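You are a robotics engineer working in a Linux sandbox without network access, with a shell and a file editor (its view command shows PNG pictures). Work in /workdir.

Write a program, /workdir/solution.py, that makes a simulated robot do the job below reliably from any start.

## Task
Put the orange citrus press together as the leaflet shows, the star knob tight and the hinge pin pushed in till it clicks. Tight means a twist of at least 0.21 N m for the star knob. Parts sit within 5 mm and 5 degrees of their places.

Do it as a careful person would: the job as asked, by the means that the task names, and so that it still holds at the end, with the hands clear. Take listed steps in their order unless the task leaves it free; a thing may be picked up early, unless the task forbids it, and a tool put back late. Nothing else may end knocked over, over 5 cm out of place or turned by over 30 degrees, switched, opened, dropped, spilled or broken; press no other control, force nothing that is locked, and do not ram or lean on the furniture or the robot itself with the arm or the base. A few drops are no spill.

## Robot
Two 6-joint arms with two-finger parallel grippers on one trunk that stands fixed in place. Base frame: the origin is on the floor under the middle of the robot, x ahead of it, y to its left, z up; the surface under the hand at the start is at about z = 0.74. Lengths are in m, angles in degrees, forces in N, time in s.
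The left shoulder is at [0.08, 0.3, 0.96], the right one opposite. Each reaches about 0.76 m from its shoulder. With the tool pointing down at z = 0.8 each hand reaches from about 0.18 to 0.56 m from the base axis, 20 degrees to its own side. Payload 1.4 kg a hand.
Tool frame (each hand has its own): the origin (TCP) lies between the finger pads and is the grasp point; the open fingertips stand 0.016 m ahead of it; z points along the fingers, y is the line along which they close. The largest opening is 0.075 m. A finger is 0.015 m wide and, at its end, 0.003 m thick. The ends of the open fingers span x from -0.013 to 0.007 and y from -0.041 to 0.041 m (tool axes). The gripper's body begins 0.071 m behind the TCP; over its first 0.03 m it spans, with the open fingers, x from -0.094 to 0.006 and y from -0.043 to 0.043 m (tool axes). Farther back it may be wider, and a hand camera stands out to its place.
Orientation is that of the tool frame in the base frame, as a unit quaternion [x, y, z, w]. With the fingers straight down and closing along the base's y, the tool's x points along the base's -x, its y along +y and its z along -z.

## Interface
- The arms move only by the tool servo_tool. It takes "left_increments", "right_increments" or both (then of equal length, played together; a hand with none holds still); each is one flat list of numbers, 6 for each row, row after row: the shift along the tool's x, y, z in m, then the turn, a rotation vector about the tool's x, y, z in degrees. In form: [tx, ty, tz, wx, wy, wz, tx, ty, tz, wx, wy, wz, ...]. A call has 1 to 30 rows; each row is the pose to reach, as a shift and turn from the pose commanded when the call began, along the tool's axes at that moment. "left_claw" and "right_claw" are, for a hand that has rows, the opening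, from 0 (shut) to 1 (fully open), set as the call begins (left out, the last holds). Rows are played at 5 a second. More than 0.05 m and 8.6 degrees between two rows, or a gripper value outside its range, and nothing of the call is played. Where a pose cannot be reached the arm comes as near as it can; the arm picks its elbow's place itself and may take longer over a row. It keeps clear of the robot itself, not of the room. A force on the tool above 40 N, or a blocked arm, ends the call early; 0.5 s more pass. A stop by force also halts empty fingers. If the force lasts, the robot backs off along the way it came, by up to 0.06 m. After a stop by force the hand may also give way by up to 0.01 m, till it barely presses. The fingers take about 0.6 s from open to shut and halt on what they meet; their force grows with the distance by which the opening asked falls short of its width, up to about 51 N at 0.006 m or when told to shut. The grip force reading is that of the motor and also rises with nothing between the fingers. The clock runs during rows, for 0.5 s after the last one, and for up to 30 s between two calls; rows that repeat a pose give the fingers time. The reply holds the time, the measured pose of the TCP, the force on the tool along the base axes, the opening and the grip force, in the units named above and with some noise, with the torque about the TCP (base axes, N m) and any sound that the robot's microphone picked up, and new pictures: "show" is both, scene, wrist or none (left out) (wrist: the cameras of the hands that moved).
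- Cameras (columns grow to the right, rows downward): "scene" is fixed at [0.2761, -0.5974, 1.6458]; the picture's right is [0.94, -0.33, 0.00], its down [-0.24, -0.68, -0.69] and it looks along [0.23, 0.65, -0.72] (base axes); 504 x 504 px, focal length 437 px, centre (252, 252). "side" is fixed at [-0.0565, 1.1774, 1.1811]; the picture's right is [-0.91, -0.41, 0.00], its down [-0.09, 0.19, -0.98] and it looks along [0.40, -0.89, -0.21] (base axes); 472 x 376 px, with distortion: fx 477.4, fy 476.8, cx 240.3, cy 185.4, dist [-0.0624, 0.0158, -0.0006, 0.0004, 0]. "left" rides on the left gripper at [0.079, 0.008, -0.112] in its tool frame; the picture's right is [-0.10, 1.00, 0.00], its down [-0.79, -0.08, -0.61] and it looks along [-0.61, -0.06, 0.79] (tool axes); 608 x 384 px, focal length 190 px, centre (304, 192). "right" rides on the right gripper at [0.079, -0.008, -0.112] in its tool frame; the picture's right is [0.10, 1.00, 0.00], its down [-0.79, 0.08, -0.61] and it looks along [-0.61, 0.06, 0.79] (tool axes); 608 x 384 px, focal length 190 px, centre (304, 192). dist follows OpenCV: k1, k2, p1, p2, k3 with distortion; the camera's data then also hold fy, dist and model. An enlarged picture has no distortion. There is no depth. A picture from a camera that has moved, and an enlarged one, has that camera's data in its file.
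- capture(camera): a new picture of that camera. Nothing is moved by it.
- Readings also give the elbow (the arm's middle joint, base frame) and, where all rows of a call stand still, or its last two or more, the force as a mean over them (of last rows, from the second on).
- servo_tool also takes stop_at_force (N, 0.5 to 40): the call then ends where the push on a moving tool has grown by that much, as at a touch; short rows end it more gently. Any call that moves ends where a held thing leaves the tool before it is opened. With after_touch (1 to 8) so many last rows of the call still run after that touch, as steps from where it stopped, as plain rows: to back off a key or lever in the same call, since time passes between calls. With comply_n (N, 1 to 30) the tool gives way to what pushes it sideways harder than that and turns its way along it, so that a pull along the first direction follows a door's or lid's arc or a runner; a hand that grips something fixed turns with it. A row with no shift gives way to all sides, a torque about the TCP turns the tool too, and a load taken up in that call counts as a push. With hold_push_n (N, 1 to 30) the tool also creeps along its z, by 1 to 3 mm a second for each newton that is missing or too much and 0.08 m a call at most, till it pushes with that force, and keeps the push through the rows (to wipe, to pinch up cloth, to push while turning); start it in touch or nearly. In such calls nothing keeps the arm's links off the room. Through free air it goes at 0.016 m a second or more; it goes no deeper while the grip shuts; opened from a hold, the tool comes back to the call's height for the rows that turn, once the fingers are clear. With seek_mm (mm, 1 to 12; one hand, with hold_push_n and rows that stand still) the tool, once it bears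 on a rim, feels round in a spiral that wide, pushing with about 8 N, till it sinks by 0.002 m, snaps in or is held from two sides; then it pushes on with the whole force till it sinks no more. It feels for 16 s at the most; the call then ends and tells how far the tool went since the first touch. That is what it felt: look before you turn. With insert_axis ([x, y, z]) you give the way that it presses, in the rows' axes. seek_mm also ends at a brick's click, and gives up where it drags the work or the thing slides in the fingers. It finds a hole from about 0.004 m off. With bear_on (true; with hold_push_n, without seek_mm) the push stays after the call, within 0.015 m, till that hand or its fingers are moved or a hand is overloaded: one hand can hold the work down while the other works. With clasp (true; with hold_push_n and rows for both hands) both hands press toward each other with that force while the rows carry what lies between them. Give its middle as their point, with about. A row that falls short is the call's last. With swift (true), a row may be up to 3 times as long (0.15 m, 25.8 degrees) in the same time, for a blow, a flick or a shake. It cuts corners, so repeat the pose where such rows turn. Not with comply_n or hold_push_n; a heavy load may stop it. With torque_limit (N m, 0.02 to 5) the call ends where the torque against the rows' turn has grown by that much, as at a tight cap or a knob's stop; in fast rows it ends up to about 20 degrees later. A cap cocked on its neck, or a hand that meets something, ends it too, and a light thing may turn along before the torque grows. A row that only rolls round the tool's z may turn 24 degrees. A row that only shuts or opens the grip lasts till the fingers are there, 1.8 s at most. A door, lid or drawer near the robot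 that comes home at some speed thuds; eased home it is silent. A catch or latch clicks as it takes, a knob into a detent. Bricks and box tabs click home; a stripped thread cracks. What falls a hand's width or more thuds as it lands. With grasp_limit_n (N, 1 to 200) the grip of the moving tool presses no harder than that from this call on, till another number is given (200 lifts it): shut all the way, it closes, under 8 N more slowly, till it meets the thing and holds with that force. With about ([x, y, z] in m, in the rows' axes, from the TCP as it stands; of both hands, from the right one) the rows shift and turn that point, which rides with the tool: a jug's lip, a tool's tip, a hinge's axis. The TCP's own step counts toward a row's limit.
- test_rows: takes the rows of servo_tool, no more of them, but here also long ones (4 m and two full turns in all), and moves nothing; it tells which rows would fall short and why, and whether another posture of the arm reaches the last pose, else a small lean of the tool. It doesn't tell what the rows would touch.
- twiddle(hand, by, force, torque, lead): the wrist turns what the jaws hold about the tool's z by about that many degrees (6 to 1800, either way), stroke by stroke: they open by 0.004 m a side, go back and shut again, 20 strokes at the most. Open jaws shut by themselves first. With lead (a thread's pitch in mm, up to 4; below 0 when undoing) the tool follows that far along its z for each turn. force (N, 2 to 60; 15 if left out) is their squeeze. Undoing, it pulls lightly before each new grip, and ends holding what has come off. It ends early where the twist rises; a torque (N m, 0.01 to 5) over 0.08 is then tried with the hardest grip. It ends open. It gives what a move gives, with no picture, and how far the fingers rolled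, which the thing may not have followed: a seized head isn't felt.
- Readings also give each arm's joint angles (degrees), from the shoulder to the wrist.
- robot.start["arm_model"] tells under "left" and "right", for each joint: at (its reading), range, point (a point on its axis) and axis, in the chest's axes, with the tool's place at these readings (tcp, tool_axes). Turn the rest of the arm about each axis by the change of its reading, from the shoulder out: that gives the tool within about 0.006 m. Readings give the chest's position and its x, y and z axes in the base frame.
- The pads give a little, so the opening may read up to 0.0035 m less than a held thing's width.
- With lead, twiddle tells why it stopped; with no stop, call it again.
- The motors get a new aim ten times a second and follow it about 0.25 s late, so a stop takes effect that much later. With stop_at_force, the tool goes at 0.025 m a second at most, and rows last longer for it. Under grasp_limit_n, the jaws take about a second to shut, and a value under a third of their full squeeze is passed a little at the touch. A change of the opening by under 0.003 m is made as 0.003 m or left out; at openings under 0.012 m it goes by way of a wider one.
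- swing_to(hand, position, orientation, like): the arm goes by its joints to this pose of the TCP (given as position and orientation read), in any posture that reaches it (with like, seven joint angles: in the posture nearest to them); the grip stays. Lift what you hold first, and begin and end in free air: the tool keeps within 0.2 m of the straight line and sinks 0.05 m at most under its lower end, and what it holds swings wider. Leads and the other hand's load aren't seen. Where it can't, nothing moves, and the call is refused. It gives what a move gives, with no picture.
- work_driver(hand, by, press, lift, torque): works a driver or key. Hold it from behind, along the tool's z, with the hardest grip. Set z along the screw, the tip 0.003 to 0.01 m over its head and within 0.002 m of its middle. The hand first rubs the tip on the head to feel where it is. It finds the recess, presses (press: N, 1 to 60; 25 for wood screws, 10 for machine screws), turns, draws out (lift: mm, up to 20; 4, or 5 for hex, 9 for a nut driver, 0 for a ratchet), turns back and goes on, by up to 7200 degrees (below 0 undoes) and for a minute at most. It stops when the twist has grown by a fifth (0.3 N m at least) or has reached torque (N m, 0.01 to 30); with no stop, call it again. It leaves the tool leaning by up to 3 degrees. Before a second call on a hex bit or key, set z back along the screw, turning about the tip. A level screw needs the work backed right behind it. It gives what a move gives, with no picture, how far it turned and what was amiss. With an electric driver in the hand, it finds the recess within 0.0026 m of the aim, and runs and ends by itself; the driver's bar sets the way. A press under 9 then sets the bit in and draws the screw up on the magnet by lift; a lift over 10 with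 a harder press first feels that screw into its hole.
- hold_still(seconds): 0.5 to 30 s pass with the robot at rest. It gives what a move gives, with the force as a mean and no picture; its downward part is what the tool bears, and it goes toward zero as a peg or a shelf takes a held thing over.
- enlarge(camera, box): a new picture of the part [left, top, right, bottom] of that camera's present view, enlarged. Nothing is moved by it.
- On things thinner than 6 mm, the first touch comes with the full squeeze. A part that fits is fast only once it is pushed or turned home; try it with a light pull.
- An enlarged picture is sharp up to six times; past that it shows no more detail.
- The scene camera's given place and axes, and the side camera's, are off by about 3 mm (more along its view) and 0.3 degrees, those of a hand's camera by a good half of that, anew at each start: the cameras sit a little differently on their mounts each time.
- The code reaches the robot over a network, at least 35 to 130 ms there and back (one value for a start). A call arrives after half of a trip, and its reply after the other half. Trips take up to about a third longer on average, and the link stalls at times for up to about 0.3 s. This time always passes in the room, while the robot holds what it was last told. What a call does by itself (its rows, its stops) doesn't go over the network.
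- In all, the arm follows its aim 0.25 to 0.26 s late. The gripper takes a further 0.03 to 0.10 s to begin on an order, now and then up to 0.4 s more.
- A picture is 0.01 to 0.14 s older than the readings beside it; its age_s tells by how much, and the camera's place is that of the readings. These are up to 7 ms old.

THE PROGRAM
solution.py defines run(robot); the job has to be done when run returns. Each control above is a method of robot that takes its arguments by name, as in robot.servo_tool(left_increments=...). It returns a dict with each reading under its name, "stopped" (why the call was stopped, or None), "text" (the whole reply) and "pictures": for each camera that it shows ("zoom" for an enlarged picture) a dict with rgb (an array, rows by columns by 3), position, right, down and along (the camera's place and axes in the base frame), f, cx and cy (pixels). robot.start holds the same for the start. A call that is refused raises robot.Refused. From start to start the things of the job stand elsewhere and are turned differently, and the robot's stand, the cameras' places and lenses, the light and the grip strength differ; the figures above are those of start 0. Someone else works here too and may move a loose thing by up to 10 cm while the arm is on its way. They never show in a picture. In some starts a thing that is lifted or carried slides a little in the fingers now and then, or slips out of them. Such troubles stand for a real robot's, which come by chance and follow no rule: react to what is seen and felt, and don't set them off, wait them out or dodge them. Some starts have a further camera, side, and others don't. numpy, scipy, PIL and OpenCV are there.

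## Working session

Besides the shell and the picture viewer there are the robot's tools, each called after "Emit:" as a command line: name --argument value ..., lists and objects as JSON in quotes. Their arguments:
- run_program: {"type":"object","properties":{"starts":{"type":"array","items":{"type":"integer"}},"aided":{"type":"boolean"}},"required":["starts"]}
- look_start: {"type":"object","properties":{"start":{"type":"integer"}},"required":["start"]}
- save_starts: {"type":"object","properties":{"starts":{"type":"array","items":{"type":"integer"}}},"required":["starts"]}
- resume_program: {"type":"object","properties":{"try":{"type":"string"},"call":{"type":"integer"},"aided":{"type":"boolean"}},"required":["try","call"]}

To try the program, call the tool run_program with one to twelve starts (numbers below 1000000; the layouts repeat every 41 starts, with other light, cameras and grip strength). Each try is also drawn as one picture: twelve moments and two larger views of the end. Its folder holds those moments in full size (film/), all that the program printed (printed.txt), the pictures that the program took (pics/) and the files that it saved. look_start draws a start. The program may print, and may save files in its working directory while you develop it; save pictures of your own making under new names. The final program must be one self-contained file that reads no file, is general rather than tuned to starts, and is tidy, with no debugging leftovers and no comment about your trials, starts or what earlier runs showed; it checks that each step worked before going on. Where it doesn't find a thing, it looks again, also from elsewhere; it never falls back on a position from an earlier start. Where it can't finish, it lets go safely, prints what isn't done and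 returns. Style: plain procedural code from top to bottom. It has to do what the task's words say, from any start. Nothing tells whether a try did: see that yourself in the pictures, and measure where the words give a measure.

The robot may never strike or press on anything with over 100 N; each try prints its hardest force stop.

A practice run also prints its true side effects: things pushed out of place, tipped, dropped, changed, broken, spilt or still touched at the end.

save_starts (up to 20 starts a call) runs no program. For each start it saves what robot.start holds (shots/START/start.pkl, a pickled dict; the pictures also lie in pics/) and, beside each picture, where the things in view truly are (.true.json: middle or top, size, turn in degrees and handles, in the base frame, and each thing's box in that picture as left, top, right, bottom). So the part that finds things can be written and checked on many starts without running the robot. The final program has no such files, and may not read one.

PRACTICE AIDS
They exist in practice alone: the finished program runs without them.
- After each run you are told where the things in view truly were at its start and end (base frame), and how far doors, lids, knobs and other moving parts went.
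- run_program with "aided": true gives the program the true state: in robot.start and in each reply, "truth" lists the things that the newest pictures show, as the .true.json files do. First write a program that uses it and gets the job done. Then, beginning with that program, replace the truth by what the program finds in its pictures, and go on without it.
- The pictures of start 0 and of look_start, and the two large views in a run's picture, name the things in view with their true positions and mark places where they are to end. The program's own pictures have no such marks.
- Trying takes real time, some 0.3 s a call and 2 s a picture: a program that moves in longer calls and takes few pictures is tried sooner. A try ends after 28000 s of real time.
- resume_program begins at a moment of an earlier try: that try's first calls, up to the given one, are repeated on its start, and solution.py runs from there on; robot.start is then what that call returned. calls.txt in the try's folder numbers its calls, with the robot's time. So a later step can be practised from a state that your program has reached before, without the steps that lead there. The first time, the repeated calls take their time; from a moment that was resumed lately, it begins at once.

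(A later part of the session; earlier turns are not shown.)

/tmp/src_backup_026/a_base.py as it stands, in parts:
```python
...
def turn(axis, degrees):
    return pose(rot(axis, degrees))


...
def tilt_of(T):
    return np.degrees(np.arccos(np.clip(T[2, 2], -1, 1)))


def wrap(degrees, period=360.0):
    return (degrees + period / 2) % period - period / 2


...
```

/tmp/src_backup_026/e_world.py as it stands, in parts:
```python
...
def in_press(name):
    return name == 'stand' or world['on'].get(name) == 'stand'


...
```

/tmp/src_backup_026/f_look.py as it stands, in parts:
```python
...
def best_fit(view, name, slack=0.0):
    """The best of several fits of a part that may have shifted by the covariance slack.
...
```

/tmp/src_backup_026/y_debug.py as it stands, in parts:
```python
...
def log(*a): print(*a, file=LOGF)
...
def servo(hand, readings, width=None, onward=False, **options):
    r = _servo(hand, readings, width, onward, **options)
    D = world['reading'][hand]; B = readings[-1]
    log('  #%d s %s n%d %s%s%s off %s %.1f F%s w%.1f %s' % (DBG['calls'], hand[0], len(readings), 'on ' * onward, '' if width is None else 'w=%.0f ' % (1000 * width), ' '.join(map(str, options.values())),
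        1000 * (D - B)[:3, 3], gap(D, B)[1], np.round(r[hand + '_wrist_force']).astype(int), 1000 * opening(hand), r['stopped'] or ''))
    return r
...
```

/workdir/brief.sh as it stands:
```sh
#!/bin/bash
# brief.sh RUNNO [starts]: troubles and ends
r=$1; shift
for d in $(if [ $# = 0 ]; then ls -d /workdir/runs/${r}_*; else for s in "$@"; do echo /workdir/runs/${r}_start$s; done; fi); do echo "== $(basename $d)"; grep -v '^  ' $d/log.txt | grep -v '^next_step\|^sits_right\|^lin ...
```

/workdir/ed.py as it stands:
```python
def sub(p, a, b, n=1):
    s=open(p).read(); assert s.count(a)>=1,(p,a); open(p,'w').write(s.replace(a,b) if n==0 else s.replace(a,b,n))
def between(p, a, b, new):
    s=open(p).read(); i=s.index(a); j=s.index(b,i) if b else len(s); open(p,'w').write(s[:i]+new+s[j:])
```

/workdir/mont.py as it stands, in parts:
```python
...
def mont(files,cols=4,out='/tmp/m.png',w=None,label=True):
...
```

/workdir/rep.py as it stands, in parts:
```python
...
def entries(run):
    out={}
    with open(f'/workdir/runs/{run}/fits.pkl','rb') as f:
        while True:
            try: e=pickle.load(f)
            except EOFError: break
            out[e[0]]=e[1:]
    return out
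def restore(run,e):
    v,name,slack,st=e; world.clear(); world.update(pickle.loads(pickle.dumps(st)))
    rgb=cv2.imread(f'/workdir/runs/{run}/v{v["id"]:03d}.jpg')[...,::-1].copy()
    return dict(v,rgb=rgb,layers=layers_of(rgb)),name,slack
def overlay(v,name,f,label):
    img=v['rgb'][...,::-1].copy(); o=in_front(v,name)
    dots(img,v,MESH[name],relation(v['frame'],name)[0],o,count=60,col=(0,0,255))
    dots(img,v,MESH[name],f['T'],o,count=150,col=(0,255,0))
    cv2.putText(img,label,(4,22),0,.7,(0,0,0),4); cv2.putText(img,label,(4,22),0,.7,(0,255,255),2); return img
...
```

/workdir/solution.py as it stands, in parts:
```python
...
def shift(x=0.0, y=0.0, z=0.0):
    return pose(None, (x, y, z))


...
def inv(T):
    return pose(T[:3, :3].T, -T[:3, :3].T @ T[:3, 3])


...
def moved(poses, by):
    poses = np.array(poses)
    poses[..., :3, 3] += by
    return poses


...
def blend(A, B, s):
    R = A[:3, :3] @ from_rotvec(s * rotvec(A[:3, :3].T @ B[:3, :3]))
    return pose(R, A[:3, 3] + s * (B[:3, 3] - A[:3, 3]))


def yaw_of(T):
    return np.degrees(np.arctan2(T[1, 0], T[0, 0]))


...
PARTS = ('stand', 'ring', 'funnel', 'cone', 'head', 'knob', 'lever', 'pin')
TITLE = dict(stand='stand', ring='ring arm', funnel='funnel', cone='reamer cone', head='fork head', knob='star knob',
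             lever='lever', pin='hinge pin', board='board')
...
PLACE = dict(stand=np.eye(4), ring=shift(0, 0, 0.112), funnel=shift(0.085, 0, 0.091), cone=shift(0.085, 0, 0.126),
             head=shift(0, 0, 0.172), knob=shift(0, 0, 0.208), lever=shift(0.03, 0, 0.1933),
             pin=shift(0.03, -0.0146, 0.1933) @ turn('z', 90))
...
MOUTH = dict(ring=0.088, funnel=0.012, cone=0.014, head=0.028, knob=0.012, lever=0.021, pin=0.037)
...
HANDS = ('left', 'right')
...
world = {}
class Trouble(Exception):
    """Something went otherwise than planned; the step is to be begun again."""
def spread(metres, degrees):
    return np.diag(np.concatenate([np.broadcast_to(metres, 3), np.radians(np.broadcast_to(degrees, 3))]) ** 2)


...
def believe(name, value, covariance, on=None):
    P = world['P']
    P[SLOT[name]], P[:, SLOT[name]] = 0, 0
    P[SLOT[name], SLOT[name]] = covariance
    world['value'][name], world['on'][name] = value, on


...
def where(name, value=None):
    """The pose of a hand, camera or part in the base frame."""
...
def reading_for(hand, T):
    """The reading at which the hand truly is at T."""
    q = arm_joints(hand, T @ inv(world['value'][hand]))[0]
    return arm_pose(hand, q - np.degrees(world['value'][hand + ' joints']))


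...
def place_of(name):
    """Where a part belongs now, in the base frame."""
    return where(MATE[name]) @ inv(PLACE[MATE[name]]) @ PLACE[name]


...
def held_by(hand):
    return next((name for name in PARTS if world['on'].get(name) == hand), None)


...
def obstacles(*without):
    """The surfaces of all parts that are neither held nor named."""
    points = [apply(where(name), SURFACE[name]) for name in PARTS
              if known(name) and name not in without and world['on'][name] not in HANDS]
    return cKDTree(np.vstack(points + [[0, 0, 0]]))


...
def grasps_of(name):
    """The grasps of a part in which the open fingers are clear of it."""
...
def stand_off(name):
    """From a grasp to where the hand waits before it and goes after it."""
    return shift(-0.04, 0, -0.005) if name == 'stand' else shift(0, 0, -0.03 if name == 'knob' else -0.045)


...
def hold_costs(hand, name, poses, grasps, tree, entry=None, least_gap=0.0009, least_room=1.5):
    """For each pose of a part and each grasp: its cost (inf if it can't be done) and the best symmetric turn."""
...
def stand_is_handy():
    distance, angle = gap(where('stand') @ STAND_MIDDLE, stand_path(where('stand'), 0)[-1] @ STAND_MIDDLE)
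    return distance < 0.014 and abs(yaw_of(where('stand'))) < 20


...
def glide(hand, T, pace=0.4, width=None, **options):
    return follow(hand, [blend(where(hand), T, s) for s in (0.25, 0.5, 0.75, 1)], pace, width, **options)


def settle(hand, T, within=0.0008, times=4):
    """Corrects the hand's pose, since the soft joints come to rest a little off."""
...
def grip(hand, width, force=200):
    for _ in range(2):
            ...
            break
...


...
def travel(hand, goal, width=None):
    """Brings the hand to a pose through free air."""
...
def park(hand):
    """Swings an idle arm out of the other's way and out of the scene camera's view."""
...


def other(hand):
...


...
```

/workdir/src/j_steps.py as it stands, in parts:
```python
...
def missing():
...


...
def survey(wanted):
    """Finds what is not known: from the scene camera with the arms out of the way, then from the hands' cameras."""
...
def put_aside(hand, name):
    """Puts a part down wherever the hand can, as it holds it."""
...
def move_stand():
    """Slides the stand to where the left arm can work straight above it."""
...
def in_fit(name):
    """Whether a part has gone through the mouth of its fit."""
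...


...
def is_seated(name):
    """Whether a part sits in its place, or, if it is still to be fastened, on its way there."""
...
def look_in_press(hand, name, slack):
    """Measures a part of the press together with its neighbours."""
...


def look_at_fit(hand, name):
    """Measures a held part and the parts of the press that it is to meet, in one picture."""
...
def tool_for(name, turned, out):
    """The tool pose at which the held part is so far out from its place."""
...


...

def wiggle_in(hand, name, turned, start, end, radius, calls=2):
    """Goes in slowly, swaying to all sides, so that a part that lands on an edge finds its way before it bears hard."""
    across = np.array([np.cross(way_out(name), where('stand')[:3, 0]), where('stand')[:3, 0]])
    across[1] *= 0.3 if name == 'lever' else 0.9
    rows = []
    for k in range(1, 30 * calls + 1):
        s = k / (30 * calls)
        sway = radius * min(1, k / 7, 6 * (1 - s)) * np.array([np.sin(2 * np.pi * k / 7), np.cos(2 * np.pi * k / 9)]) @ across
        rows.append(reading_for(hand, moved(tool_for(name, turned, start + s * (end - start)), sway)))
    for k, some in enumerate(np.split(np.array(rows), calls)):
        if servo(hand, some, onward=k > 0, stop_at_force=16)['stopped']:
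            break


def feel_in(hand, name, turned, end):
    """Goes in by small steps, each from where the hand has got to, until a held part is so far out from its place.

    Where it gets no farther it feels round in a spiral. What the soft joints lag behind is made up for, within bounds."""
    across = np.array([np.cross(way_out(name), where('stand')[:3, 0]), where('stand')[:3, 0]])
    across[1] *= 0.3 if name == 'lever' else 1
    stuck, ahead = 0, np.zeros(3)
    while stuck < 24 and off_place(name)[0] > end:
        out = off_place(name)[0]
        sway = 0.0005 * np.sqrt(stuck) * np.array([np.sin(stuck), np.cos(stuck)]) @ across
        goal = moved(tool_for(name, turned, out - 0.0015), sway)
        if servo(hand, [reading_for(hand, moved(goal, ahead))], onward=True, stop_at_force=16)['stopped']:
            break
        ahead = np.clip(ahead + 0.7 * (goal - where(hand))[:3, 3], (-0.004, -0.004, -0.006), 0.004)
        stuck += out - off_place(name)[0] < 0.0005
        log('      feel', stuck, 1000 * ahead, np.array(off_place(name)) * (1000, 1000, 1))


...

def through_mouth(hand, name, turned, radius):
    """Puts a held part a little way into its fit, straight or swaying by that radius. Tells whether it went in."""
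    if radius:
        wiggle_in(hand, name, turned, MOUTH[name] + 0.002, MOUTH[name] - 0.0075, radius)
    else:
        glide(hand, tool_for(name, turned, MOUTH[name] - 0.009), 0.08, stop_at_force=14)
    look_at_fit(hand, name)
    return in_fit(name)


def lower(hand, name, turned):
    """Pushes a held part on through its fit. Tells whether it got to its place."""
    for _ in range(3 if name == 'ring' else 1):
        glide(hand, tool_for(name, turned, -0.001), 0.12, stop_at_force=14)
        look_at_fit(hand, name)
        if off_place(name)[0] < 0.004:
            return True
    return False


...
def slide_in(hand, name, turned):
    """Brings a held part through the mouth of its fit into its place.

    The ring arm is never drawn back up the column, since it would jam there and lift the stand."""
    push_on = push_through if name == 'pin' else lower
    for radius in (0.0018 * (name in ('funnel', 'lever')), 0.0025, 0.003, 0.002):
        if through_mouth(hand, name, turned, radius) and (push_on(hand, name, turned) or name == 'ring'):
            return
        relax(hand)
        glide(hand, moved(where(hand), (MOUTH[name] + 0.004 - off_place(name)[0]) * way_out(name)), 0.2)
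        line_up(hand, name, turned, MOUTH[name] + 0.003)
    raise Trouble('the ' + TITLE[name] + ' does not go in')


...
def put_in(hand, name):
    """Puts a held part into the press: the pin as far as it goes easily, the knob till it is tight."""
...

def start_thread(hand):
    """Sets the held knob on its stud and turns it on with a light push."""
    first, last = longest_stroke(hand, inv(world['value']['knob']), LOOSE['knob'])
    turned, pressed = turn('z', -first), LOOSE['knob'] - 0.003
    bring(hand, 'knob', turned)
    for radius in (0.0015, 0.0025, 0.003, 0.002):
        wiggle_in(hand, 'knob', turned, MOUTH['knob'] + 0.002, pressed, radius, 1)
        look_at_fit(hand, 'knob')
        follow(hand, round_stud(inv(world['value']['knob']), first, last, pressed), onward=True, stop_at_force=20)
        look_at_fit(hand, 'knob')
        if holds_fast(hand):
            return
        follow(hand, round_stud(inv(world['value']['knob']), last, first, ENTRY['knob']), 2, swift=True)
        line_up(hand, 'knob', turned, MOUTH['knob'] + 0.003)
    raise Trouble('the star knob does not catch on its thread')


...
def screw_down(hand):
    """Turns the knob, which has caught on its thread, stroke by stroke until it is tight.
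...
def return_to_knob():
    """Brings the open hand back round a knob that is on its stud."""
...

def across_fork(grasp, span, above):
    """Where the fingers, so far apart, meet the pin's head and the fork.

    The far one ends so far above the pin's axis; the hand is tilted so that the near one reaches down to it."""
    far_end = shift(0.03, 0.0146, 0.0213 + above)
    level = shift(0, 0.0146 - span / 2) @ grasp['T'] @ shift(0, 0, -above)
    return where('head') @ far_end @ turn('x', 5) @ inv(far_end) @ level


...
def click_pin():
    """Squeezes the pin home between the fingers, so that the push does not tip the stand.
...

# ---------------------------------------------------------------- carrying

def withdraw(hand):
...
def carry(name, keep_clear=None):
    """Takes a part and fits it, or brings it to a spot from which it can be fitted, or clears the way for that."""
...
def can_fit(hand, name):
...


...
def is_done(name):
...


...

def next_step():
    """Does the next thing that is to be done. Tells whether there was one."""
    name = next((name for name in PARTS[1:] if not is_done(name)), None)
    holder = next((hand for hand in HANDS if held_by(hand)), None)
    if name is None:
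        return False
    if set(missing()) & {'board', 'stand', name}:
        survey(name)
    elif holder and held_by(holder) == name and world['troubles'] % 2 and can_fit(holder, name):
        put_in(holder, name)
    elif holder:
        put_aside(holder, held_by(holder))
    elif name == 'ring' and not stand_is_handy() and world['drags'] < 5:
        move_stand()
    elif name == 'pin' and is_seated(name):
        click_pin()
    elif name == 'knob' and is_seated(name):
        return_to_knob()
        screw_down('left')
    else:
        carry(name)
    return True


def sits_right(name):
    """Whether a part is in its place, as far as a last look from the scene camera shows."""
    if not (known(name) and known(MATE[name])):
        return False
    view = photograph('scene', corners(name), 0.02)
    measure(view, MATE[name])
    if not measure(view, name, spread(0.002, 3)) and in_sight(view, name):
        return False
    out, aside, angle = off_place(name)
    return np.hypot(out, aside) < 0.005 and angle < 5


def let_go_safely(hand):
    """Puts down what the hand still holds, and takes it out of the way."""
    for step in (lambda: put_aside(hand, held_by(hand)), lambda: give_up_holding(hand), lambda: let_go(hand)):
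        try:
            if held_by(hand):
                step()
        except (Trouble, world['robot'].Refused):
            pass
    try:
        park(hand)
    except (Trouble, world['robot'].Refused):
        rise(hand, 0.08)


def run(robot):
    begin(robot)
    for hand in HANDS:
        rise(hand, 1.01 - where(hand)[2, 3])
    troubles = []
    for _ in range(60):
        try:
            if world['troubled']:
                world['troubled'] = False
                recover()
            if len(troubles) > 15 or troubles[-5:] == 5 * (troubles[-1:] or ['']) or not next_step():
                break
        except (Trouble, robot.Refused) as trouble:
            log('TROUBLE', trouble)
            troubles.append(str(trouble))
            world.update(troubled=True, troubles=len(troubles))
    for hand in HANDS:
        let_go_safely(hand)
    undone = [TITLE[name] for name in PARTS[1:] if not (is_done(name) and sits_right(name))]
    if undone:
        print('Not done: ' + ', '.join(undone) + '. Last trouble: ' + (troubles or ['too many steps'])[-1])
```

```bash
cd /workdir && python3 - <<'P'
from ed import *
p='src/j_steps.py'
between(p,'def through_mouth(','def lower(','''def through_mouth(hand, name, turned, by_feel):
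    """Puts a held part a little way into its fit, straight or by feel. Tells whether it went in."""
    if by_feel:
        feel_in(hand, name, turned, MOUTH[name] - 0.0065)
    else:
        glide(hand, tool_for(name, turned, MOUTH[name] - 0.009), 0.08, stop_at_force=14)
    look_at_fit(hand, name)
    return in_fit(name)


''')
sub(p,'''    for radius in (0.0018 * (name in ('funnel', 'lever')), 0.0025, 0.003, 0.002):
        if through_mouth(hand, name, turned, radius) and''','''    for by_feel in (name in ('funnel', 'lever'), True, True, True, True):
        if through_mouth(hand, name, turned, by_feel) and''')
between(p,'def wiggle_in(','def feel_in(','')
sub(p,'''def start_thread(hand):''','''def sway_down(hand, turned, end, radius):
    """Lowers the held knob slowly, swaying to all sides, so that the stud's tip finds its hole."""
    rows = []
    for k in range(1, 31):
        sway = radius * min(1, k / 7, 6 - k / 5) * np.array([0.9 * np.cos(2 * np.pi * k / 9), np.sin(2 * np.pi * k / 7), 0])
        out = np.interp(k, (0, 30), (MOUTH['knob'] + 0.002, end))
        rows.append(reading_for(hand, moved(tool_for('knob', turned, out), sway)))
    servo(hand, rows, stop_at_force=16)


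def start_thread(hand):''')
sub(p,"wiggle_in(hand, 'knob', turned, MOUTH['knob'] + 0.002, pressed, radius, 1)","sway_down(hand, turned, pressed, radius)")
sub(p,'''# ---------------------------------------------------------------- carrying
''','''def straighten_lever():
    """The lever has play in the fork, so the pin may have pushed it askew. The jaws set it straight with a light grip."""
    grasps = [grasp for grasp in grasps_of('lever') if grasp['fits']]
    costs = np.array([hold_costs(hand, 'lever', place_of('lever')[None], grasps, obstacles('lever'), least_gap=-0.002)[0][0]
                      for hand in HANDS])
    hand, grasp = HANDS[costs.argmin() // len(grasps)], grasps[costs.argmin() % len(grasps)]
    if np.isinf(costs.min()):
        raise Trouble('no hand can reach the lever')
    park(other(hand))
    travel(hand, place_of('lever') @ grasp['T'] @ stand_off('lever'), 0.04)
    for _ in range(4):
        believe('lever', inv(where('stand')) @ place_of('lever'), spread(0.0005, (1.5, 1.5, 2.5)), 'stand')
        if not look_in_press(hand, 'lever', spread(0.001, 3)):
            raise Trouble('the lever is not to be seen in the fork')
        straight = blend(place_of('lever'), where('stand') @ PLACE['lever'], 0.5)
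        log('   skew', yaw_of(inv(straight) @ where('lever')), 1000 * (inv(straight) @ where('lever') @ LEVER_MIDDLE)[:3, 3])
        if abs((inv(straight) @ where('lever') @ LEVER_MIDDLE)[1, 3]) < 0.002:
            return world['fast'].add('lever')
        glide(hand, straight @ grasp['T'] @ shift(0, 0, -0.004), stop_at_force=12)
        settle(hand, straight @ grasp['T'], 0.0006)
        grip(hand, 0, 8)
        grip(hand, 0.04)
        glide(hand, straight @ grasp['T'] @ stand_off('lever'))
    raise Trouble('the lever does not stay straight')


# ---------------------------------------------------------------- carrying
''')
sub(p,'''def across_fork(''','''LEVER_MIDDLE = shift(0.09)


def across_fork(''')
between(p,'def next_step():','def let_go_safely','''def next_step():
    """Does the next thing that is to be done, leaving alone what lies under later parts. Tells whether there was one."""
    left = PARTS[1 + max(k for k, name in enumerate(PARTS) if k == 0 or is_done(name)):]
    name = left[0] if left else 'stand'
    holder = next((hand for hand in HANDS if held_by(hand)), None)
    if 'lever' in world['fast']:
        return False
    if set(missing()) & {'board', 'stand', name}:
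        survey(name)
    elif not left:
        straighten_lever()
    elif holder and held_by(holder) == name and world['troubles'] % 2 and can_fit(holder, name):
        put_in(holder, name)
    elif holder:
        put_aside(holder, held_by(holder))
    elif name == 'ring' and not stand_is_handy() and world['drags'] < 5:
        move_stand()
    elif name == 'pin' and is_seated(name):
        click_pin()
    elif name == 'knob' and is_seated(name):
        return_to_knob()
        screw_down('left')
    else:
        carry(name)
    return True


''')
between(p,"    undone = [",None,'''    undone = [TITLE[name] for name in PARTS[1:] if not is_done(name)]
    if undone or 'lever' not in world['fast']:
        print('Not done: ' + ', '.join(undone or ['setting the lever straight']) + '.', *troubles[-1:])
''')
sub('src/y_debug.py','sits_right','straighten_lever feel_in sway_down')
sub('src/y_debug.py',' wiggle_in','')
sub('brief.sh',"s/^wiggle_in.*/~/","s/^feel_in.*/~/;s/^sway_down.*/~k/")
P
python3 mkres.py 026_start58 522 && ./mk.sh y_debug.py y_state.py && python3 -c "import solution"; grep -n '^def hold_costs' -A3 solution.py
```

```text
2508 ../solution.py
1301:def hold_costs(hand, name, poses, grasps, tree, entry=None, least_gap=0.0009, least_room=1.5):
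1302-    """For each pose of a part and each grasp: its cost (inf if it can't be done) and the best symmetric turn."""
1303-    turned = SYMMETRY[name][None] @ np.array([g['T'] for g in grasps])[:, None]
1304-    width = np.array([open_for(g) for g in grasps]) - 0.008 * (entry is not None)
```

Emit:
resume_program --try "026_start58" --call 522 --aided true

```text
start 58: the program ran to its end; ended at 742 s after 12 calls; force stops 0; side effects: none; picture: runs/028_start58/film.png
truly, at the start (base frame, m): citrus press stand middle [0.442, 0.313, 0.85], turned 166.0 degrees; ring arm middle [0.358, 0.101, 0.767], turned -88.0 degrees; juice funnel middle [0.535, -0.177, 0.769], turned 39.0 degrees; reamer cone middle [0.295, -0.146, 0.769], turned 130.0 degrees; fork head middle [0.261, 0.159, 0.767], turned -88.0 degrees; press lever middle [0.479, 0.034, 0.786], turned -85.0 degrees; star knob middle [0.406, -0.059, 0.76], turned 176.0 degrees; hinge pin middle [0.259, 0.072, 0.759], turned -88.0 degrees; drying tray middle [0.322, -0.39, 0.756], turned -90.0 degrees; vent cap middle [0.42, -0.225, 0.75], turned -90.0 degrees; drying tray middle [0.517, -0.39, 0.756], turned -90.0 degrees; dryer lid middle [0.318, -0.66, 0.758], turned -90.0 degrees; parts board middle [0.375, 0.031, 0.744], turned -88.0 degrees; dried pineapple packet middle [0.3, 0.455, 0.753], turned -82.0 degrees; fruit dryer base middle [0.511, -0.66, 0.771], turned -90.0 degrees; candied ginger tin middle [0.41, 0.458, 0.753], turned -105.0 degrees
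truly, at the end (base frame, m): citrus press stand middle [0.355, 0.32, 0.85], turned -4.0 degrees; ring arm middle [0.356, 0.32, 0.87], turned -4.0 degrees; juice funnel middle [0.382, 0.317, 0.857], turned 130.0 degrees; reamer cone middle [0.382, 0.315, 0.887], turned 173.0 degrees; fork head middle [0.31, 0.323, 0.93], turned -4.0 degrees; press lever middle [0.416, 0.314, 0.906], turned -4.0 degrees; star knob middle [0.298, 0.324, 0.959], turned 63.0 degrees; hinge pin middle [0.327, 0.314, 0.933], turned -5.0 degrees; filler cap middle [0.28, 0.54, 0.749], turned -90.0 degrees; dried pineapple packet middle [0.3, 0.455, 0.753], turned -82.0 degrees; level float middle [0.275, 0.615, 0.781], turned -90.0 degrees
```

```bash
cd /workdir && cat runs/028_start58/log.txt | tr -s ' ' | cut -c1-150; cat runs/028_start58/printed.txt
```

```text
next_step() #522
straighten_lever() #522
 #523 s l n5 w=40 off [-0.9 0. -0.6] 0.5 F[2 0 2] w40.0 
 m1 #524 l head ok sc0.64 ev10 su3 co0.79 len104 d[ 1.9 -0. 0.5][0. 0.1 0.1] 0.1s
 learn m1 err [-1.5 5.9 0.5] off 0.6 0.2 0.8
 m2 #524 l lever ok sc0.55 ev38 su2 co0.86 len402 d[ 0.5 0.2 -0.7][ 0.3 1.6 -3.4] 0.2s
 m3 #524 l lever~ ok sc0.56 ev40 su1 co0.85 len403 d[ 1. 0.2 -0.9][ 0.3 1.7 -3.5] 0.2s
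 learn m2 err [-0.4 6.8 -0.3] off -0.4 0.3 3.8
 skew -3.6476169813018973 [90.1 -5.5 -2.7]
 #525 s l n5 12 off [-0.4 -1.2 2.8] 0.6 F[1 1 1] w40.0 
 #526 s l n2 off [ 0.1 -1.6 0.3] 0.5 F[1 0 2] w40.0 
 #527 s l n1 off [ 1.6 1. -0.8] 0.2 F[ 0 0 -1] w40.0 
 #528 s l n1 off [ 1.1 0.1 -0.4] 0.1 F[1 0 0] w40.0 
 #529 s l n1 off [ 0.2 -0.2 -0.7] 0.2 F[3 0 0] w40.0 
 #530 s l n3 on w=0 8 off [-1.4 -0.6 -0.8] 0.2 F[2 0 0] w11.6 
 #531 s l n3 on w=40 200 off [-1.3 -0.8 -0.8] 0.2 F[0 0 0] w40.6 
 #532 s l n6 off [1.5 1.9 0.2] 0.4 F[ 1 -1 -2] w40.6 
 m4 #533 l head ok sc0.71 ev14 su1 co0.95 len104 d[ 0.4 -0.1 0.3][0.1 0. 0.3] 0.0s
 learn m4 err [-1.4 5.8 0.6] off 0.7 0.1 0.8
 m5 #533 l lever ok sc0.58 ev43 su1 co0.83 len410 d[ 0.4 -0.2 -0.5][ 0.1 1.5 -0.2] 0.2s
 m6 #533 l lever~ ok sc0.59 ev44 su1 co0.83 len409 d[ 0.7 -0.2 -0.9][ 0.1 1.5 -0.2] 0.2s
 learn m5 err [0.1 7.5 0. ] off -0.3 0.2 1.5
 skew -0.4316867456102801 [90.3 -0.8 -2.4]
next_step() #533
 #534 s l n22 off [ 0.4 0.4 -0.6] 0.7 F[-1 1 0] w40.6 
END calls 534 sim 742s fast ['knob', 'lever', 'pin'] real 43s cpu 3s fitted ['ring', 'funnel', 'cone', 'head', 'knob', 'lever', 'pin']
```

```bash
cd /workdir && python3 - <<'P'
from ed import *
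p='src/j_steps.py'
sub(p,'''    left = PARTS[1 + max(k for k, name in enumerate(PARTS) if k == 0 or is_done(name)):]
    name = left[0] if left else 'stand'
''','''    last = max(k for k, name in enumerate(PARTS) if in_press(name))
    left = PARTS[last + (last == 0 or is_done(PARTS[last])):]
    name = left[0] if left else 'stand'
''')
P
./mk.sh y_debug.py; ./lg.sh 026_start64 180 215 | head -40; python3 rep.py 026_start64 193 194 244 245
```

```text
2500 ../solution.py
#180 s l n3 on w=44 200 off [-0.1 -0.5 0.1] 0.4 F[2 -1 0] w44.5
#181 s l n6 off [1.5 -1. -1.6] 0.1 F[-1 1 -2] w44.5
m189 #182 ring sc0.54 ev15 err [-3.2 2.7 -0.3] off 0.8 0.1 0.9
m190 #182 stand sc0.71 ev39 err [-3.3 2.8 -0.3]
m191 #182 head sc0.71 ev29 err [-3. 2. -0.6] off -0.2 0.4 1.2
next_step() #182
take(right knob lean120 w32) #182
#183 s l n21 off [-2.5 -0.7 1.5] 0.5 F[-1 1 1] w44.5
#184 s r n22 w=52 off [-0.7 0.5 2.7] 0.5 F[-1 1 1] w51.4
#185 s r n4 off [0.8 1.6 -2.2] 0.7 F[-3 -1 2] w51.4
m193 #186 r knob NO sc0.29 ev-2 su5 co0.77 len91
m194 #186 r knob~ NO sc0.23 ev-2 su4 co0.77 len89
TROUBLE the star knob is not where it was
recover() #186
#187 s r n3 on w=51 200 off [1.1 1.6 -2.4] 0.6 F[-2 0 1] w51.4
#188 s r n6 off [-0.2 -0.2 -0.9] 0.5 F[0 0 -2] w51.4
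look_below(right) #188
find(right . knob . 0.45) #189
m196 #190 r knob NO sc0.42 ev2 su3 co0.88 len74
m197 #190 r knob NO sc0.27 ev2 su1 co0.76 len75
m198 #190 r knob NO sc0.57 ev1 su7 co0.85 len74
m199 #190 r knob NO sc0.38 ev1 su2 co0.81 len68
m200 #191 r knob NO sc0.00 ev-0 su0 co0.00 len0
m201 #190 r knob NO sc0.32 ev1 su2 co0.83 len66
m202 #192 r knob NO sc0.00 ev-0 su0 co0.00 len0
m203 #190 r knob NO sc0.36 ev-1 su5 co0.74 len66
m204 #190 r knob NO sc0.57 ev4 su4 co0.95 len74
m205 #190 r knob NO sc0.26 ev1 su1 co0.88 len71
m206 #190 r knob NO sc0.32 ev2 su1 co0.86 len79
m207 #190 r knob NO sc0.33 ev0 su3 co0.83 len73
m208 #190 r knob NO sc0.38 ev1 su3 co0.80 len71
m209 #190 r knob NO sc0.30 ev1 su2 co0.82 len67
m210 #190 r knob NO sc0.22 ev-0 su1 co0.86 len72
m211 #190 r knob NO sc0.42 ev-2 su7 co0.82 len76
m212 #191 r knob NO sc0.00 ev-0 su0 co0.00 len0
m213 #190 r knob NO sc0.34 ev2 su2 co0.87 len77
m214 #193 r knob NO sc0.00 ev-0 su0 co0.00 len0
m215 #191 r knob NO sc0.00 ev-0 su0 co0.00 len0
m216 #191 r knob NO sc0.00 ev-0 su0 co0.00 len0
m217 #190 r knob NO sc0.30 ev-0 su3 co0.74 len75
026_start64 193 knob sc0.29 ev-2 su5 co0.78 len91 [ 2.  -2.8  4.9] [1.3 0.7 2.7]
026_start64 194 knob sc0.27 ev-3 su5 co0.78 len91 [-6.3 -4.7  8.8] [ 6.2  2.5 -4.3]
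026_start64 244 knob sc0.36 ev-6 su11 co0.79 len92 [-6.  -5.8  8.6] [0.4 0.7 1.9]
026_start64 245 knob sc0.40 ev-1 su7 co0.88 len87 [-1.5 -4.2  6.7] [-1.8 -1.7 11.6]
```

View /tmp/m.png

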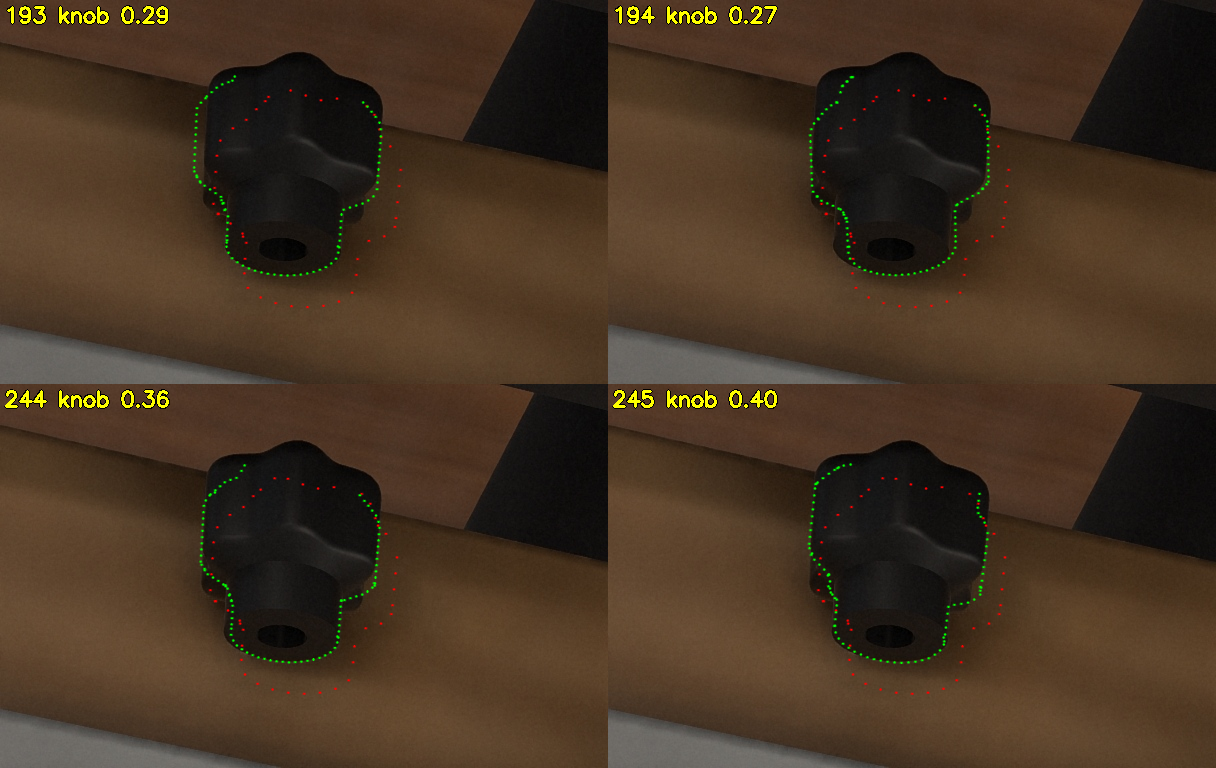

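```bash
cd /workdir && cat rep.py; cat src/c_match.py | head -110; cat src/g_search.py | sed -n 60,153p
```

```text
"""rep.py RUN m...  : replays fits of a run with the present code; overlays in /tmp/m.png (red = expected, green = fit)"""
from dev import *
load('e_world','f_look','g_search','h_plan'); from dev import *
def entries(run):
    out={}
    with open(f'/workdir/runs/{run}/fits.pkl','rb') as f:
        while True:
            try: e=pickle.load(f)
            except EOFError: break
            out[e[0]]=e[1:]
    return out
def restore(run,e):
    v,name,slack,st=e; world.clear(); world.update(pickle.loads(pickle.dumps(st)))
    rgb=cv2.imread(f'/workdir/runs/{run}/v{v["id"]:03d}.jpg')[...,::-1].copy()
    return dict(v,rgb=rgb,layers=layers_of(rgb)),name,slack
def overlay(v,name,f,label):
    img=v['rgb'][...,::-1].copy(); o=in_front(v,name)
    dots(img,v,MESH[name],relation(v['frame'],name)[0],o,count=60,col=(0,0,255))
    dots(img,v,MESH[name],f['T'],o,count=150,col=(0,255,0))
    cv2.putText(img,label,(4,22),0,.7,(0,0,0),4); cv2.putText(img,label,(4,22),0,.7,(0,255,255),2); return img
if __name__=='__main__':
    ims=[]
    for a in sys.argv[1:]:
        if 'start' in a: run=a; E=entries(run); continue
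        for n in (range(int(a.split('-')[0]),int(a.split('-')[1])+1) if '-' in a else [int(a)]):
            v,name,slack=restore(run,E[n]); f=best_fit(v,name,slack)
            print(run,n,name,'sc%.2f ev%.0f su%.0f co%.2f len%.0f'%(f['score'],f['evidence'],f['surprise'],f['colour'],1000*f['length']),(1000*f['offset'][:3]).round(1),np.degrees(f['offset'][3:]).round(1))
            ims.append(overlay(v,name,f,'%d %s %.2f'%(n,name,f['score'])))
    c=2 if len(ims)<=4 else 3 if len(ims)<=9 else 4
    mont(ims,c,w={2:608,3:480,4:400}[c])


# ---------------------------------------------------------------- templates

def cue_maps(rgb):
    """For each pixel, 0 to 255: three kinds of edge in eight directions, then one map for each material's colour.

    An edge counts for less where the picture is full of its kind."""
    layers = layers_of(rgb, 0.6)
    gx, gy = (cv2.Sobel(layers, -1, *d, scale=1 / 8) for d in ((1, 0), (0, 1)))
    slopes = [gx * np.float32(np.cos(a)) + gy * np.float32(np.sin(a)) for a in np.arange(8) * np.pi / 4]
    maps = []
    for red, bright in ((1, 0), (0, 1), (0, 0)):
        g = [edge_strength(slope, red, bright) for slope in slopes]
        for k in range(8):
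            pure = np.maximum(g[k] - 0.8 * np.maximum(g[k - 2], g[k - 6]), 0) ** 2
            edge = cv2.dilate(pure / (pure + 0.7), np.ones((3, 3)))
            maps.append(np.clip(edge - cv2.blur(edge, (41, 41)) + 0.25, 0, 1))
    return (255 * np.array(maps + colour_maps(layers))).astype(np.uint8)


def colour_maps(layers):
    redness, brightness, warmth = cv2.split(layers)
    dark = np.clip((np.percentile(brightness, 70) - brightness - 0.35) / 0.3, 0, 1)
    orange = np.clip((redness - 0.42) / 0.18, 0, 1)
    grey = np.clip((0.27 - redness) / 0.12, 0, 1) * np.clip((0.65 - warmth) / 0.25, 0, 1)
    return [0 * dark, orange, dark * (1 - orange), 0.5 * (1 - orange + grey), grey * (1 - dark)]


def evenly(weights, count):
    """Indices drawn at even steps of these weights."""
    return np.searchsorted(np.cumsum(weights), (np.arange(count) + 0.5) / count * weights.sum())


def template(view, m, T, others=(), clip=True, edges=70, patches=26):
    """Points of a mesh, seen at T, at which a picture should show an edge or a colour. None if too little is seen."""
    samples = outline(view, m, T, others, 2 * edges, clip)
    if samples is None:
        return None
    P = apply(T, m['skin'])
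    depth, material, normal, owner = cast(facing([(m, T)] + list(others)), P / P[:, 2:])
    seen = (owner == 0) & (depth > P[:, 2] - 0.001) & (np.abs((normal * unit(P)).sum(1)) > 0.3)
    if clip:
        seen &= ((project(view, P) > 0) & (project(view, P) < view['size'])).all(1)
    if not seen.any():
        return None
    e, c = evenly(samples['weight'], edges), evenly(seen / (np.bincount(material[seen], minlength=6)[material] + 3), patches)
    red, bright = samples['red'][e], samples['bright'][e]
    tangent = unit(np.diff(m['V'][samples['edge'][e]], axis=1)[:, 0]) * np.where(red + bright < 0, -1, 1)[:, None]
    return dict(points=np.vstack([samples['points'][e], m['skin'][c]]), tangent=np.pad(tangent, ((0, patches), (0, 0))),
                first=np.concatenate([np.select([red != 0, bright != 0], [0, 8], 16), 24 + material[c]]))


def match(view, maps, templates, poses, reach, stride):
    """Scores (0 to 1) of templates at poses in the camera's frame, each shifted by up to reach pixels either way."""
    points, tangent, first = (np.array([t[key] for t in templates]) for key in ('points', 'tangent', 'first'))
    uv = project(view, carried(poses, points))
    along = project(view, carried(poses, points + 0.001 * tangent)) - uv
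    direction = np.round(np.arctan2(along[..., 0], -along[..., 1]) * 4 / np.pi).astype(int) % 8
    channel = np.where(first < 24, first + direction, first)
    n = int(np.ceil(reach / stride)) * stride
    windows = np.lib.stride_tricks.sliding_window_view(maps, (2 * n + 1,) * 2, (1, 2))[..., ::stride, ::stride]
    corner = np.clip(np.round(uv).astype(int) - n, 0, np.array(windows.shape[2:0:-1]) - 1)
    total = windows[channel, corner[..., 1], corner[..., 0]].sum(1, dtype=np.uint16)
    return total / (255.0 * first.shape[1]), np.arange(-n, n + 1, stride)


def resampled(view, scale, border):
    """The cue maps of a view at another scale, in a blank border, and the lens that goes with them."""
    rgb = cv2.resize(view['rgb'], None, fx=scale, fy=scale, interpolation=cv2.INTER_AREA if scale < 1 else cv2.INTER_CUBIC)
    maps = np.pad(cue_maps(rgb), ((0, 0), (border, border), (border, border)), constant_values=70)
    return dict(f=view['f'] * scale, centre=(view['centre'] + 0.5) * scale - 0.5 + border), maps


def likely_starts(view, m, T0, S, others, count):
    """The poses around T0, within the covariance S, at which a mesh best suits the picture at a coarse scale."""
    shape = template(view, m, T0, others)
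    if shape is None:
        return []
    middle = shape['points'].mean(0)
    depth = max(apply(T0, middle)[2], 0.05)
    J = np.hstack([T0[:3, :3], T0[:3, :3] @ np.cross(middle, np.eye(3))])
    ray = apply(T0, middle) / depth
    across = np.array([[1, 0, -ray[0]], [0, 1, -ray[1]]]) @ J
    C = across @ S @ across.T
    pixel = np.clip(np.ptp(m['V'], axis=0).max() / 80, 0.0007, 0.0013)
    reach = int(np.clip(3.5 * np.sqrt(np.diag(C).max()) / pixel, 3, 40))
    lens, maps = resampled(view, depth / view['f'] / pixel, 2 * reach + 4)
    gain = S @ across.T @ np.linalg.inv(C)
    draws = np.random.default_rng(1).multivariate_normal(np.zeros(6), S, 60) * np.linspace(0, 1.5, 60)[:, None]
    draws -= draws @ across.T @ gain.T
    scores, steps = match(lens, maps, [shape], np.array([nudge(T0, x) for x in draws]), reach, 1)
    shifts = pixel * np.stack(np.meshgrid(steps, steps), -1)
    scores -= 0.004 * (shifts @ np.linalg.inv(C) * shifts).sum(-1)
    scores -= 0.002 * (draws @ np.linalg.inv(S) * draws).sum(1)[:, None, None]
    starts = []
    for _ in range(count):
        k, v, u = np.unravel_index(scores.argmax(), scores.shape)
        starts.append(moved(nudge(T0, draws[k]), [*shifts[v, u], 0]))
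        scores[k] = 0
        scores[:, max(v - 1, 0):v + 2, max(u - 1, 0):u + 2] -= 0.03
    return starts
        turned = np.array([turn('z', yaw) @ lie for yaw in yaws])
        for x in np.arange(plan['area'][0, 0] + tile / 2, plan['area'][1, 0], tile):
            for y in np.arange(plan['area'][0, 1] + tile / 2, plan['area'][1, 1], tile):
                u, v = np.clip(project(plan, apply(to_camera, [x, y, level + height])), 0, plan['size'] - 1).astype(int)
                sight = eye - (x, y, level)
                elevation = np.degrees(np.arcsin(unit(sight)[2]))
                if near_hint[v, u] > 0.7 * (tile + radius) or elevation < 22:
                    continue
                azimuth = np.degrees(np.arctan2(sight[1], sight[0]))
                shapes = [template_from(name, rest, azimuth - yaw, elevation) for yaw in yaws]
                poses = moved(turned, (x, y, level))
                pixel = PLAN_PIXEL * (eye[2] - level - height) / (eye[2] - BOARD_TOP)
                scores, steps = match(plan['lens'], plan['maps'], shapes, to_camera @ poses, tile / 2 / pixel, 2)
                for _ in range(count // 3):
                    k, v, u = np.unravel_index(scores.argmax(), scores.shape)
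                    found.append((scores[k, v, u] - 0.02 * (rest != (0, 0)), moved(poses[k], -pixel * np.array([steps[v], steps[u], 0]))))
                    scores[k, max(v - 3, 0):v + 4, max(u - 3, 0):u + 4] = 0
    found.sort(key=lambda f: -f[0])
    best = []
    for score, T in found:
        if len(best) == count:
            break
        if name not in ('stand', 'board') and not over_board(middle_of(name, T)):
            T = moved(T, (TABLE - BOARD_TOP) * (T[:3, 3] - eye) / (T[2, 3] - eye[2]))
        alike = [np.linalg.norm(middle_of(name, T) - middle_of(name, B)) < 0.012
                 and min(gap(T @ turned, B)[1] for turned in SYMMETRY[name]) < 18 for B in best]
        if not any(alike) and not overlaps(name, T):
            best.append(T)
    return best


def overlaps(name, T):
    """Whether a part at T would take up the room of another one."""
    if name == 'board':
        return False
    near = obstacles(name).query(apply(T, MESH[name]['shell']), distance_upper_bound=0.005)[0]
    return np.isfinite(near).mean() > 0.12


def resting(name, T, metres=0.004, degrees=5):
    """How surely a part is at T, given that it lies there."""
    if name in ('stand', 'board'):
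        return in_axes_of(T, spread((metres, metres, 0.0005), (0.15, 0.15, degrees / 2)))
    feet = apply(T, MESH[name]['shell'])
    on_board = over_board(feet[feet[:, 2] < feet[:, 2].min() + 0.012], -0.005)
    level = known('board') and on_board.all() and (tilt_of(T) < 4 or tilt_of(T) > 176)
    tip = 6 if not level else 1.5
    rolled = spread(0, (0, 0, 12 * (name == 'knob')))
    return rolled + in_axes_of(T, spread((metres, metres, 0.0015 if level else 0.004), (tip, tip, degrees)))


def close_up(camera, name, views):
    """An enlarged picture of where a part is believed to be: one of these views if it will do, else a new one."""
    for view in views:
        uv = project(view, apply(inv(where(view['frame'])), corners(name)))
        if (uv > 10).all() and (uv < view['size'] - 10).all():
            return view
    view = photograph(camera, corners(name), 0.025)
    views += [view] if view else []
    return view


def find(camera, plan, name, rests, least):
    """Looks closely at the places in a plan view where a part may be, and takes the best if it is convincing."""
    views, best = [], None
    for T in candidates(plan, name, rests, 24 if name == 'knob' else 7):
        if best and best['worth'] > least + 0.15 and np.linalg.norm(middle_of(name, T) - middle_of(name, best['guess'])) > 0.06:
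            continue
        believe(name, T, resting(name, T))
        view = close_up(camera, name, views)
        fit = best_fit(view, name) if view else None
        if fit and convincing(fit):
            whole = outline(view, MESH[name], fit['T'], clip=False)
            seen = min(1.0, 1.5 * fit['length'] / (whole['length'] @ whole['weight']))
            fit.update(guess=T, worth=seen * fit['score'] * fit['colour'] - 0.004 * fit['surprise'])
            best = fit if best is None or fit['worth'] > best['worth'] else best
    forget(name)
    if best and best['worth'] > least:
        believe(name, best['guess'], resting(name, best['guess']))
        learn(name, best)
        if name not in ('stand', 'board'):
            rest_on_floor(name)
    return known(name)


def rest_on_floor(name):
    P = apply(where(name), SURFACE[name])
    floor = np.where(over_board(P, -0.003), BOARD_TOP, TABLE)
    k = (P[:, 2] - floor).argmin()
    insist(name, SURFACE[name][k], floor[k], 0.002)


def middle_of(name, T):
    return apply(T, (MESH[name]['V'].min(0) + MESH[name]['V'].max(0)) / 2)
```

```bash
cd /workdir && cat > /tmp/roll.py <<'P'
import sys; sys.path.insert(0,'/workdir')
from rep import *
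ims=[]
for run in ['025_start12','025_start34','025_start35','026_start64']:
    E=entries(run); k=0
    for n,e in E.items():
        if e[1]!='knob' or e[0]['frame'][0]=='s' or np.ndim(e[2])>0: continue
        v,name,slack=restore(run,e)
        if world['on']['knob'] is not None or not 45<tilt_of(where('knob'))<135: continue
        base=world['value']['knob'].copy(); res=[]
        for a in range(0,60,10):
            world['value']['knob']=base@turn('z',a)
            f=best_fit(v,'knob',lying_('knob') if 0 else spread(0.003,4))
            T=where(v['frame'])@f['T']
            res.append((f['score'],wrap(np.degrees(np.arctan2(T[2,1],T[2,0])),60),tilt_of(T),f['evidence'],f,a))
        b=max(res,key=lambda r:r[0])
        print(run,n,'prior roll %.0f'%wrap(np.degrees(np.arctan2(base[2,1],base[2,0])),60),' '.join('%.2f@%.0f'%r[:2] for r in res),'tilt %.0f ev %.0f'%b[2:4], where('knob')[:3,3].round(3))
        world['value']['knob']=base@turn('z',b[5])
        ims.append(overlay(v,'knob',b[4],'%s %d'%(run[-2:],n)))
        k+=1
        if k==(1 if run[:3]=='025' else 3): break
mont(ims,3,w=480)
P
python3 /tmp/roll.py
```

```text
025_start12 264 prior roll -30 0.22@24 0.22@23 0.22@21 0.30@-5 0.32@-5 0.31@-11 tilt 60 ev 1 [ 0.328 -0.139  0.749]
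025_start34 262 prior roll -3 0.65@-0 0.65@-1 0.65@-1 0.22@24 0.65@0 0.65@-0 tilt 62 ev 8 [ 0.298 -0.143  0.749]
025_start35 240 prior roll 14 0.55@13 0.57@-0 0.62@-7 0.65@-5 0.63@-11 0.60@18 tilt 85 ev 6 [ 0.193 -0.288  0.756]
026_start64 193 prior roll -30 0.51@-9 0.54@7 0.65@-1 0.64@-1 0.64@-2 0.65@-2 tilt 88 ev 1 [ 0.179 -0.171  0.755]
026_start64 195 prior roll -30 0.61@-3 0.61@-0 0.60@-1 0.60@-1 0.61@-1 0.61@-2 tilt 86 ev 6 [ 0.174 -0.177  0.754]
026_start64 196 prior roll -30 0.43@-19 0.40@-26 0.42@-16 0.43@-17 0.43@-17 0.42@-19 tilt 72 ev 3 [ 0.152 -0.169  0.749]
```

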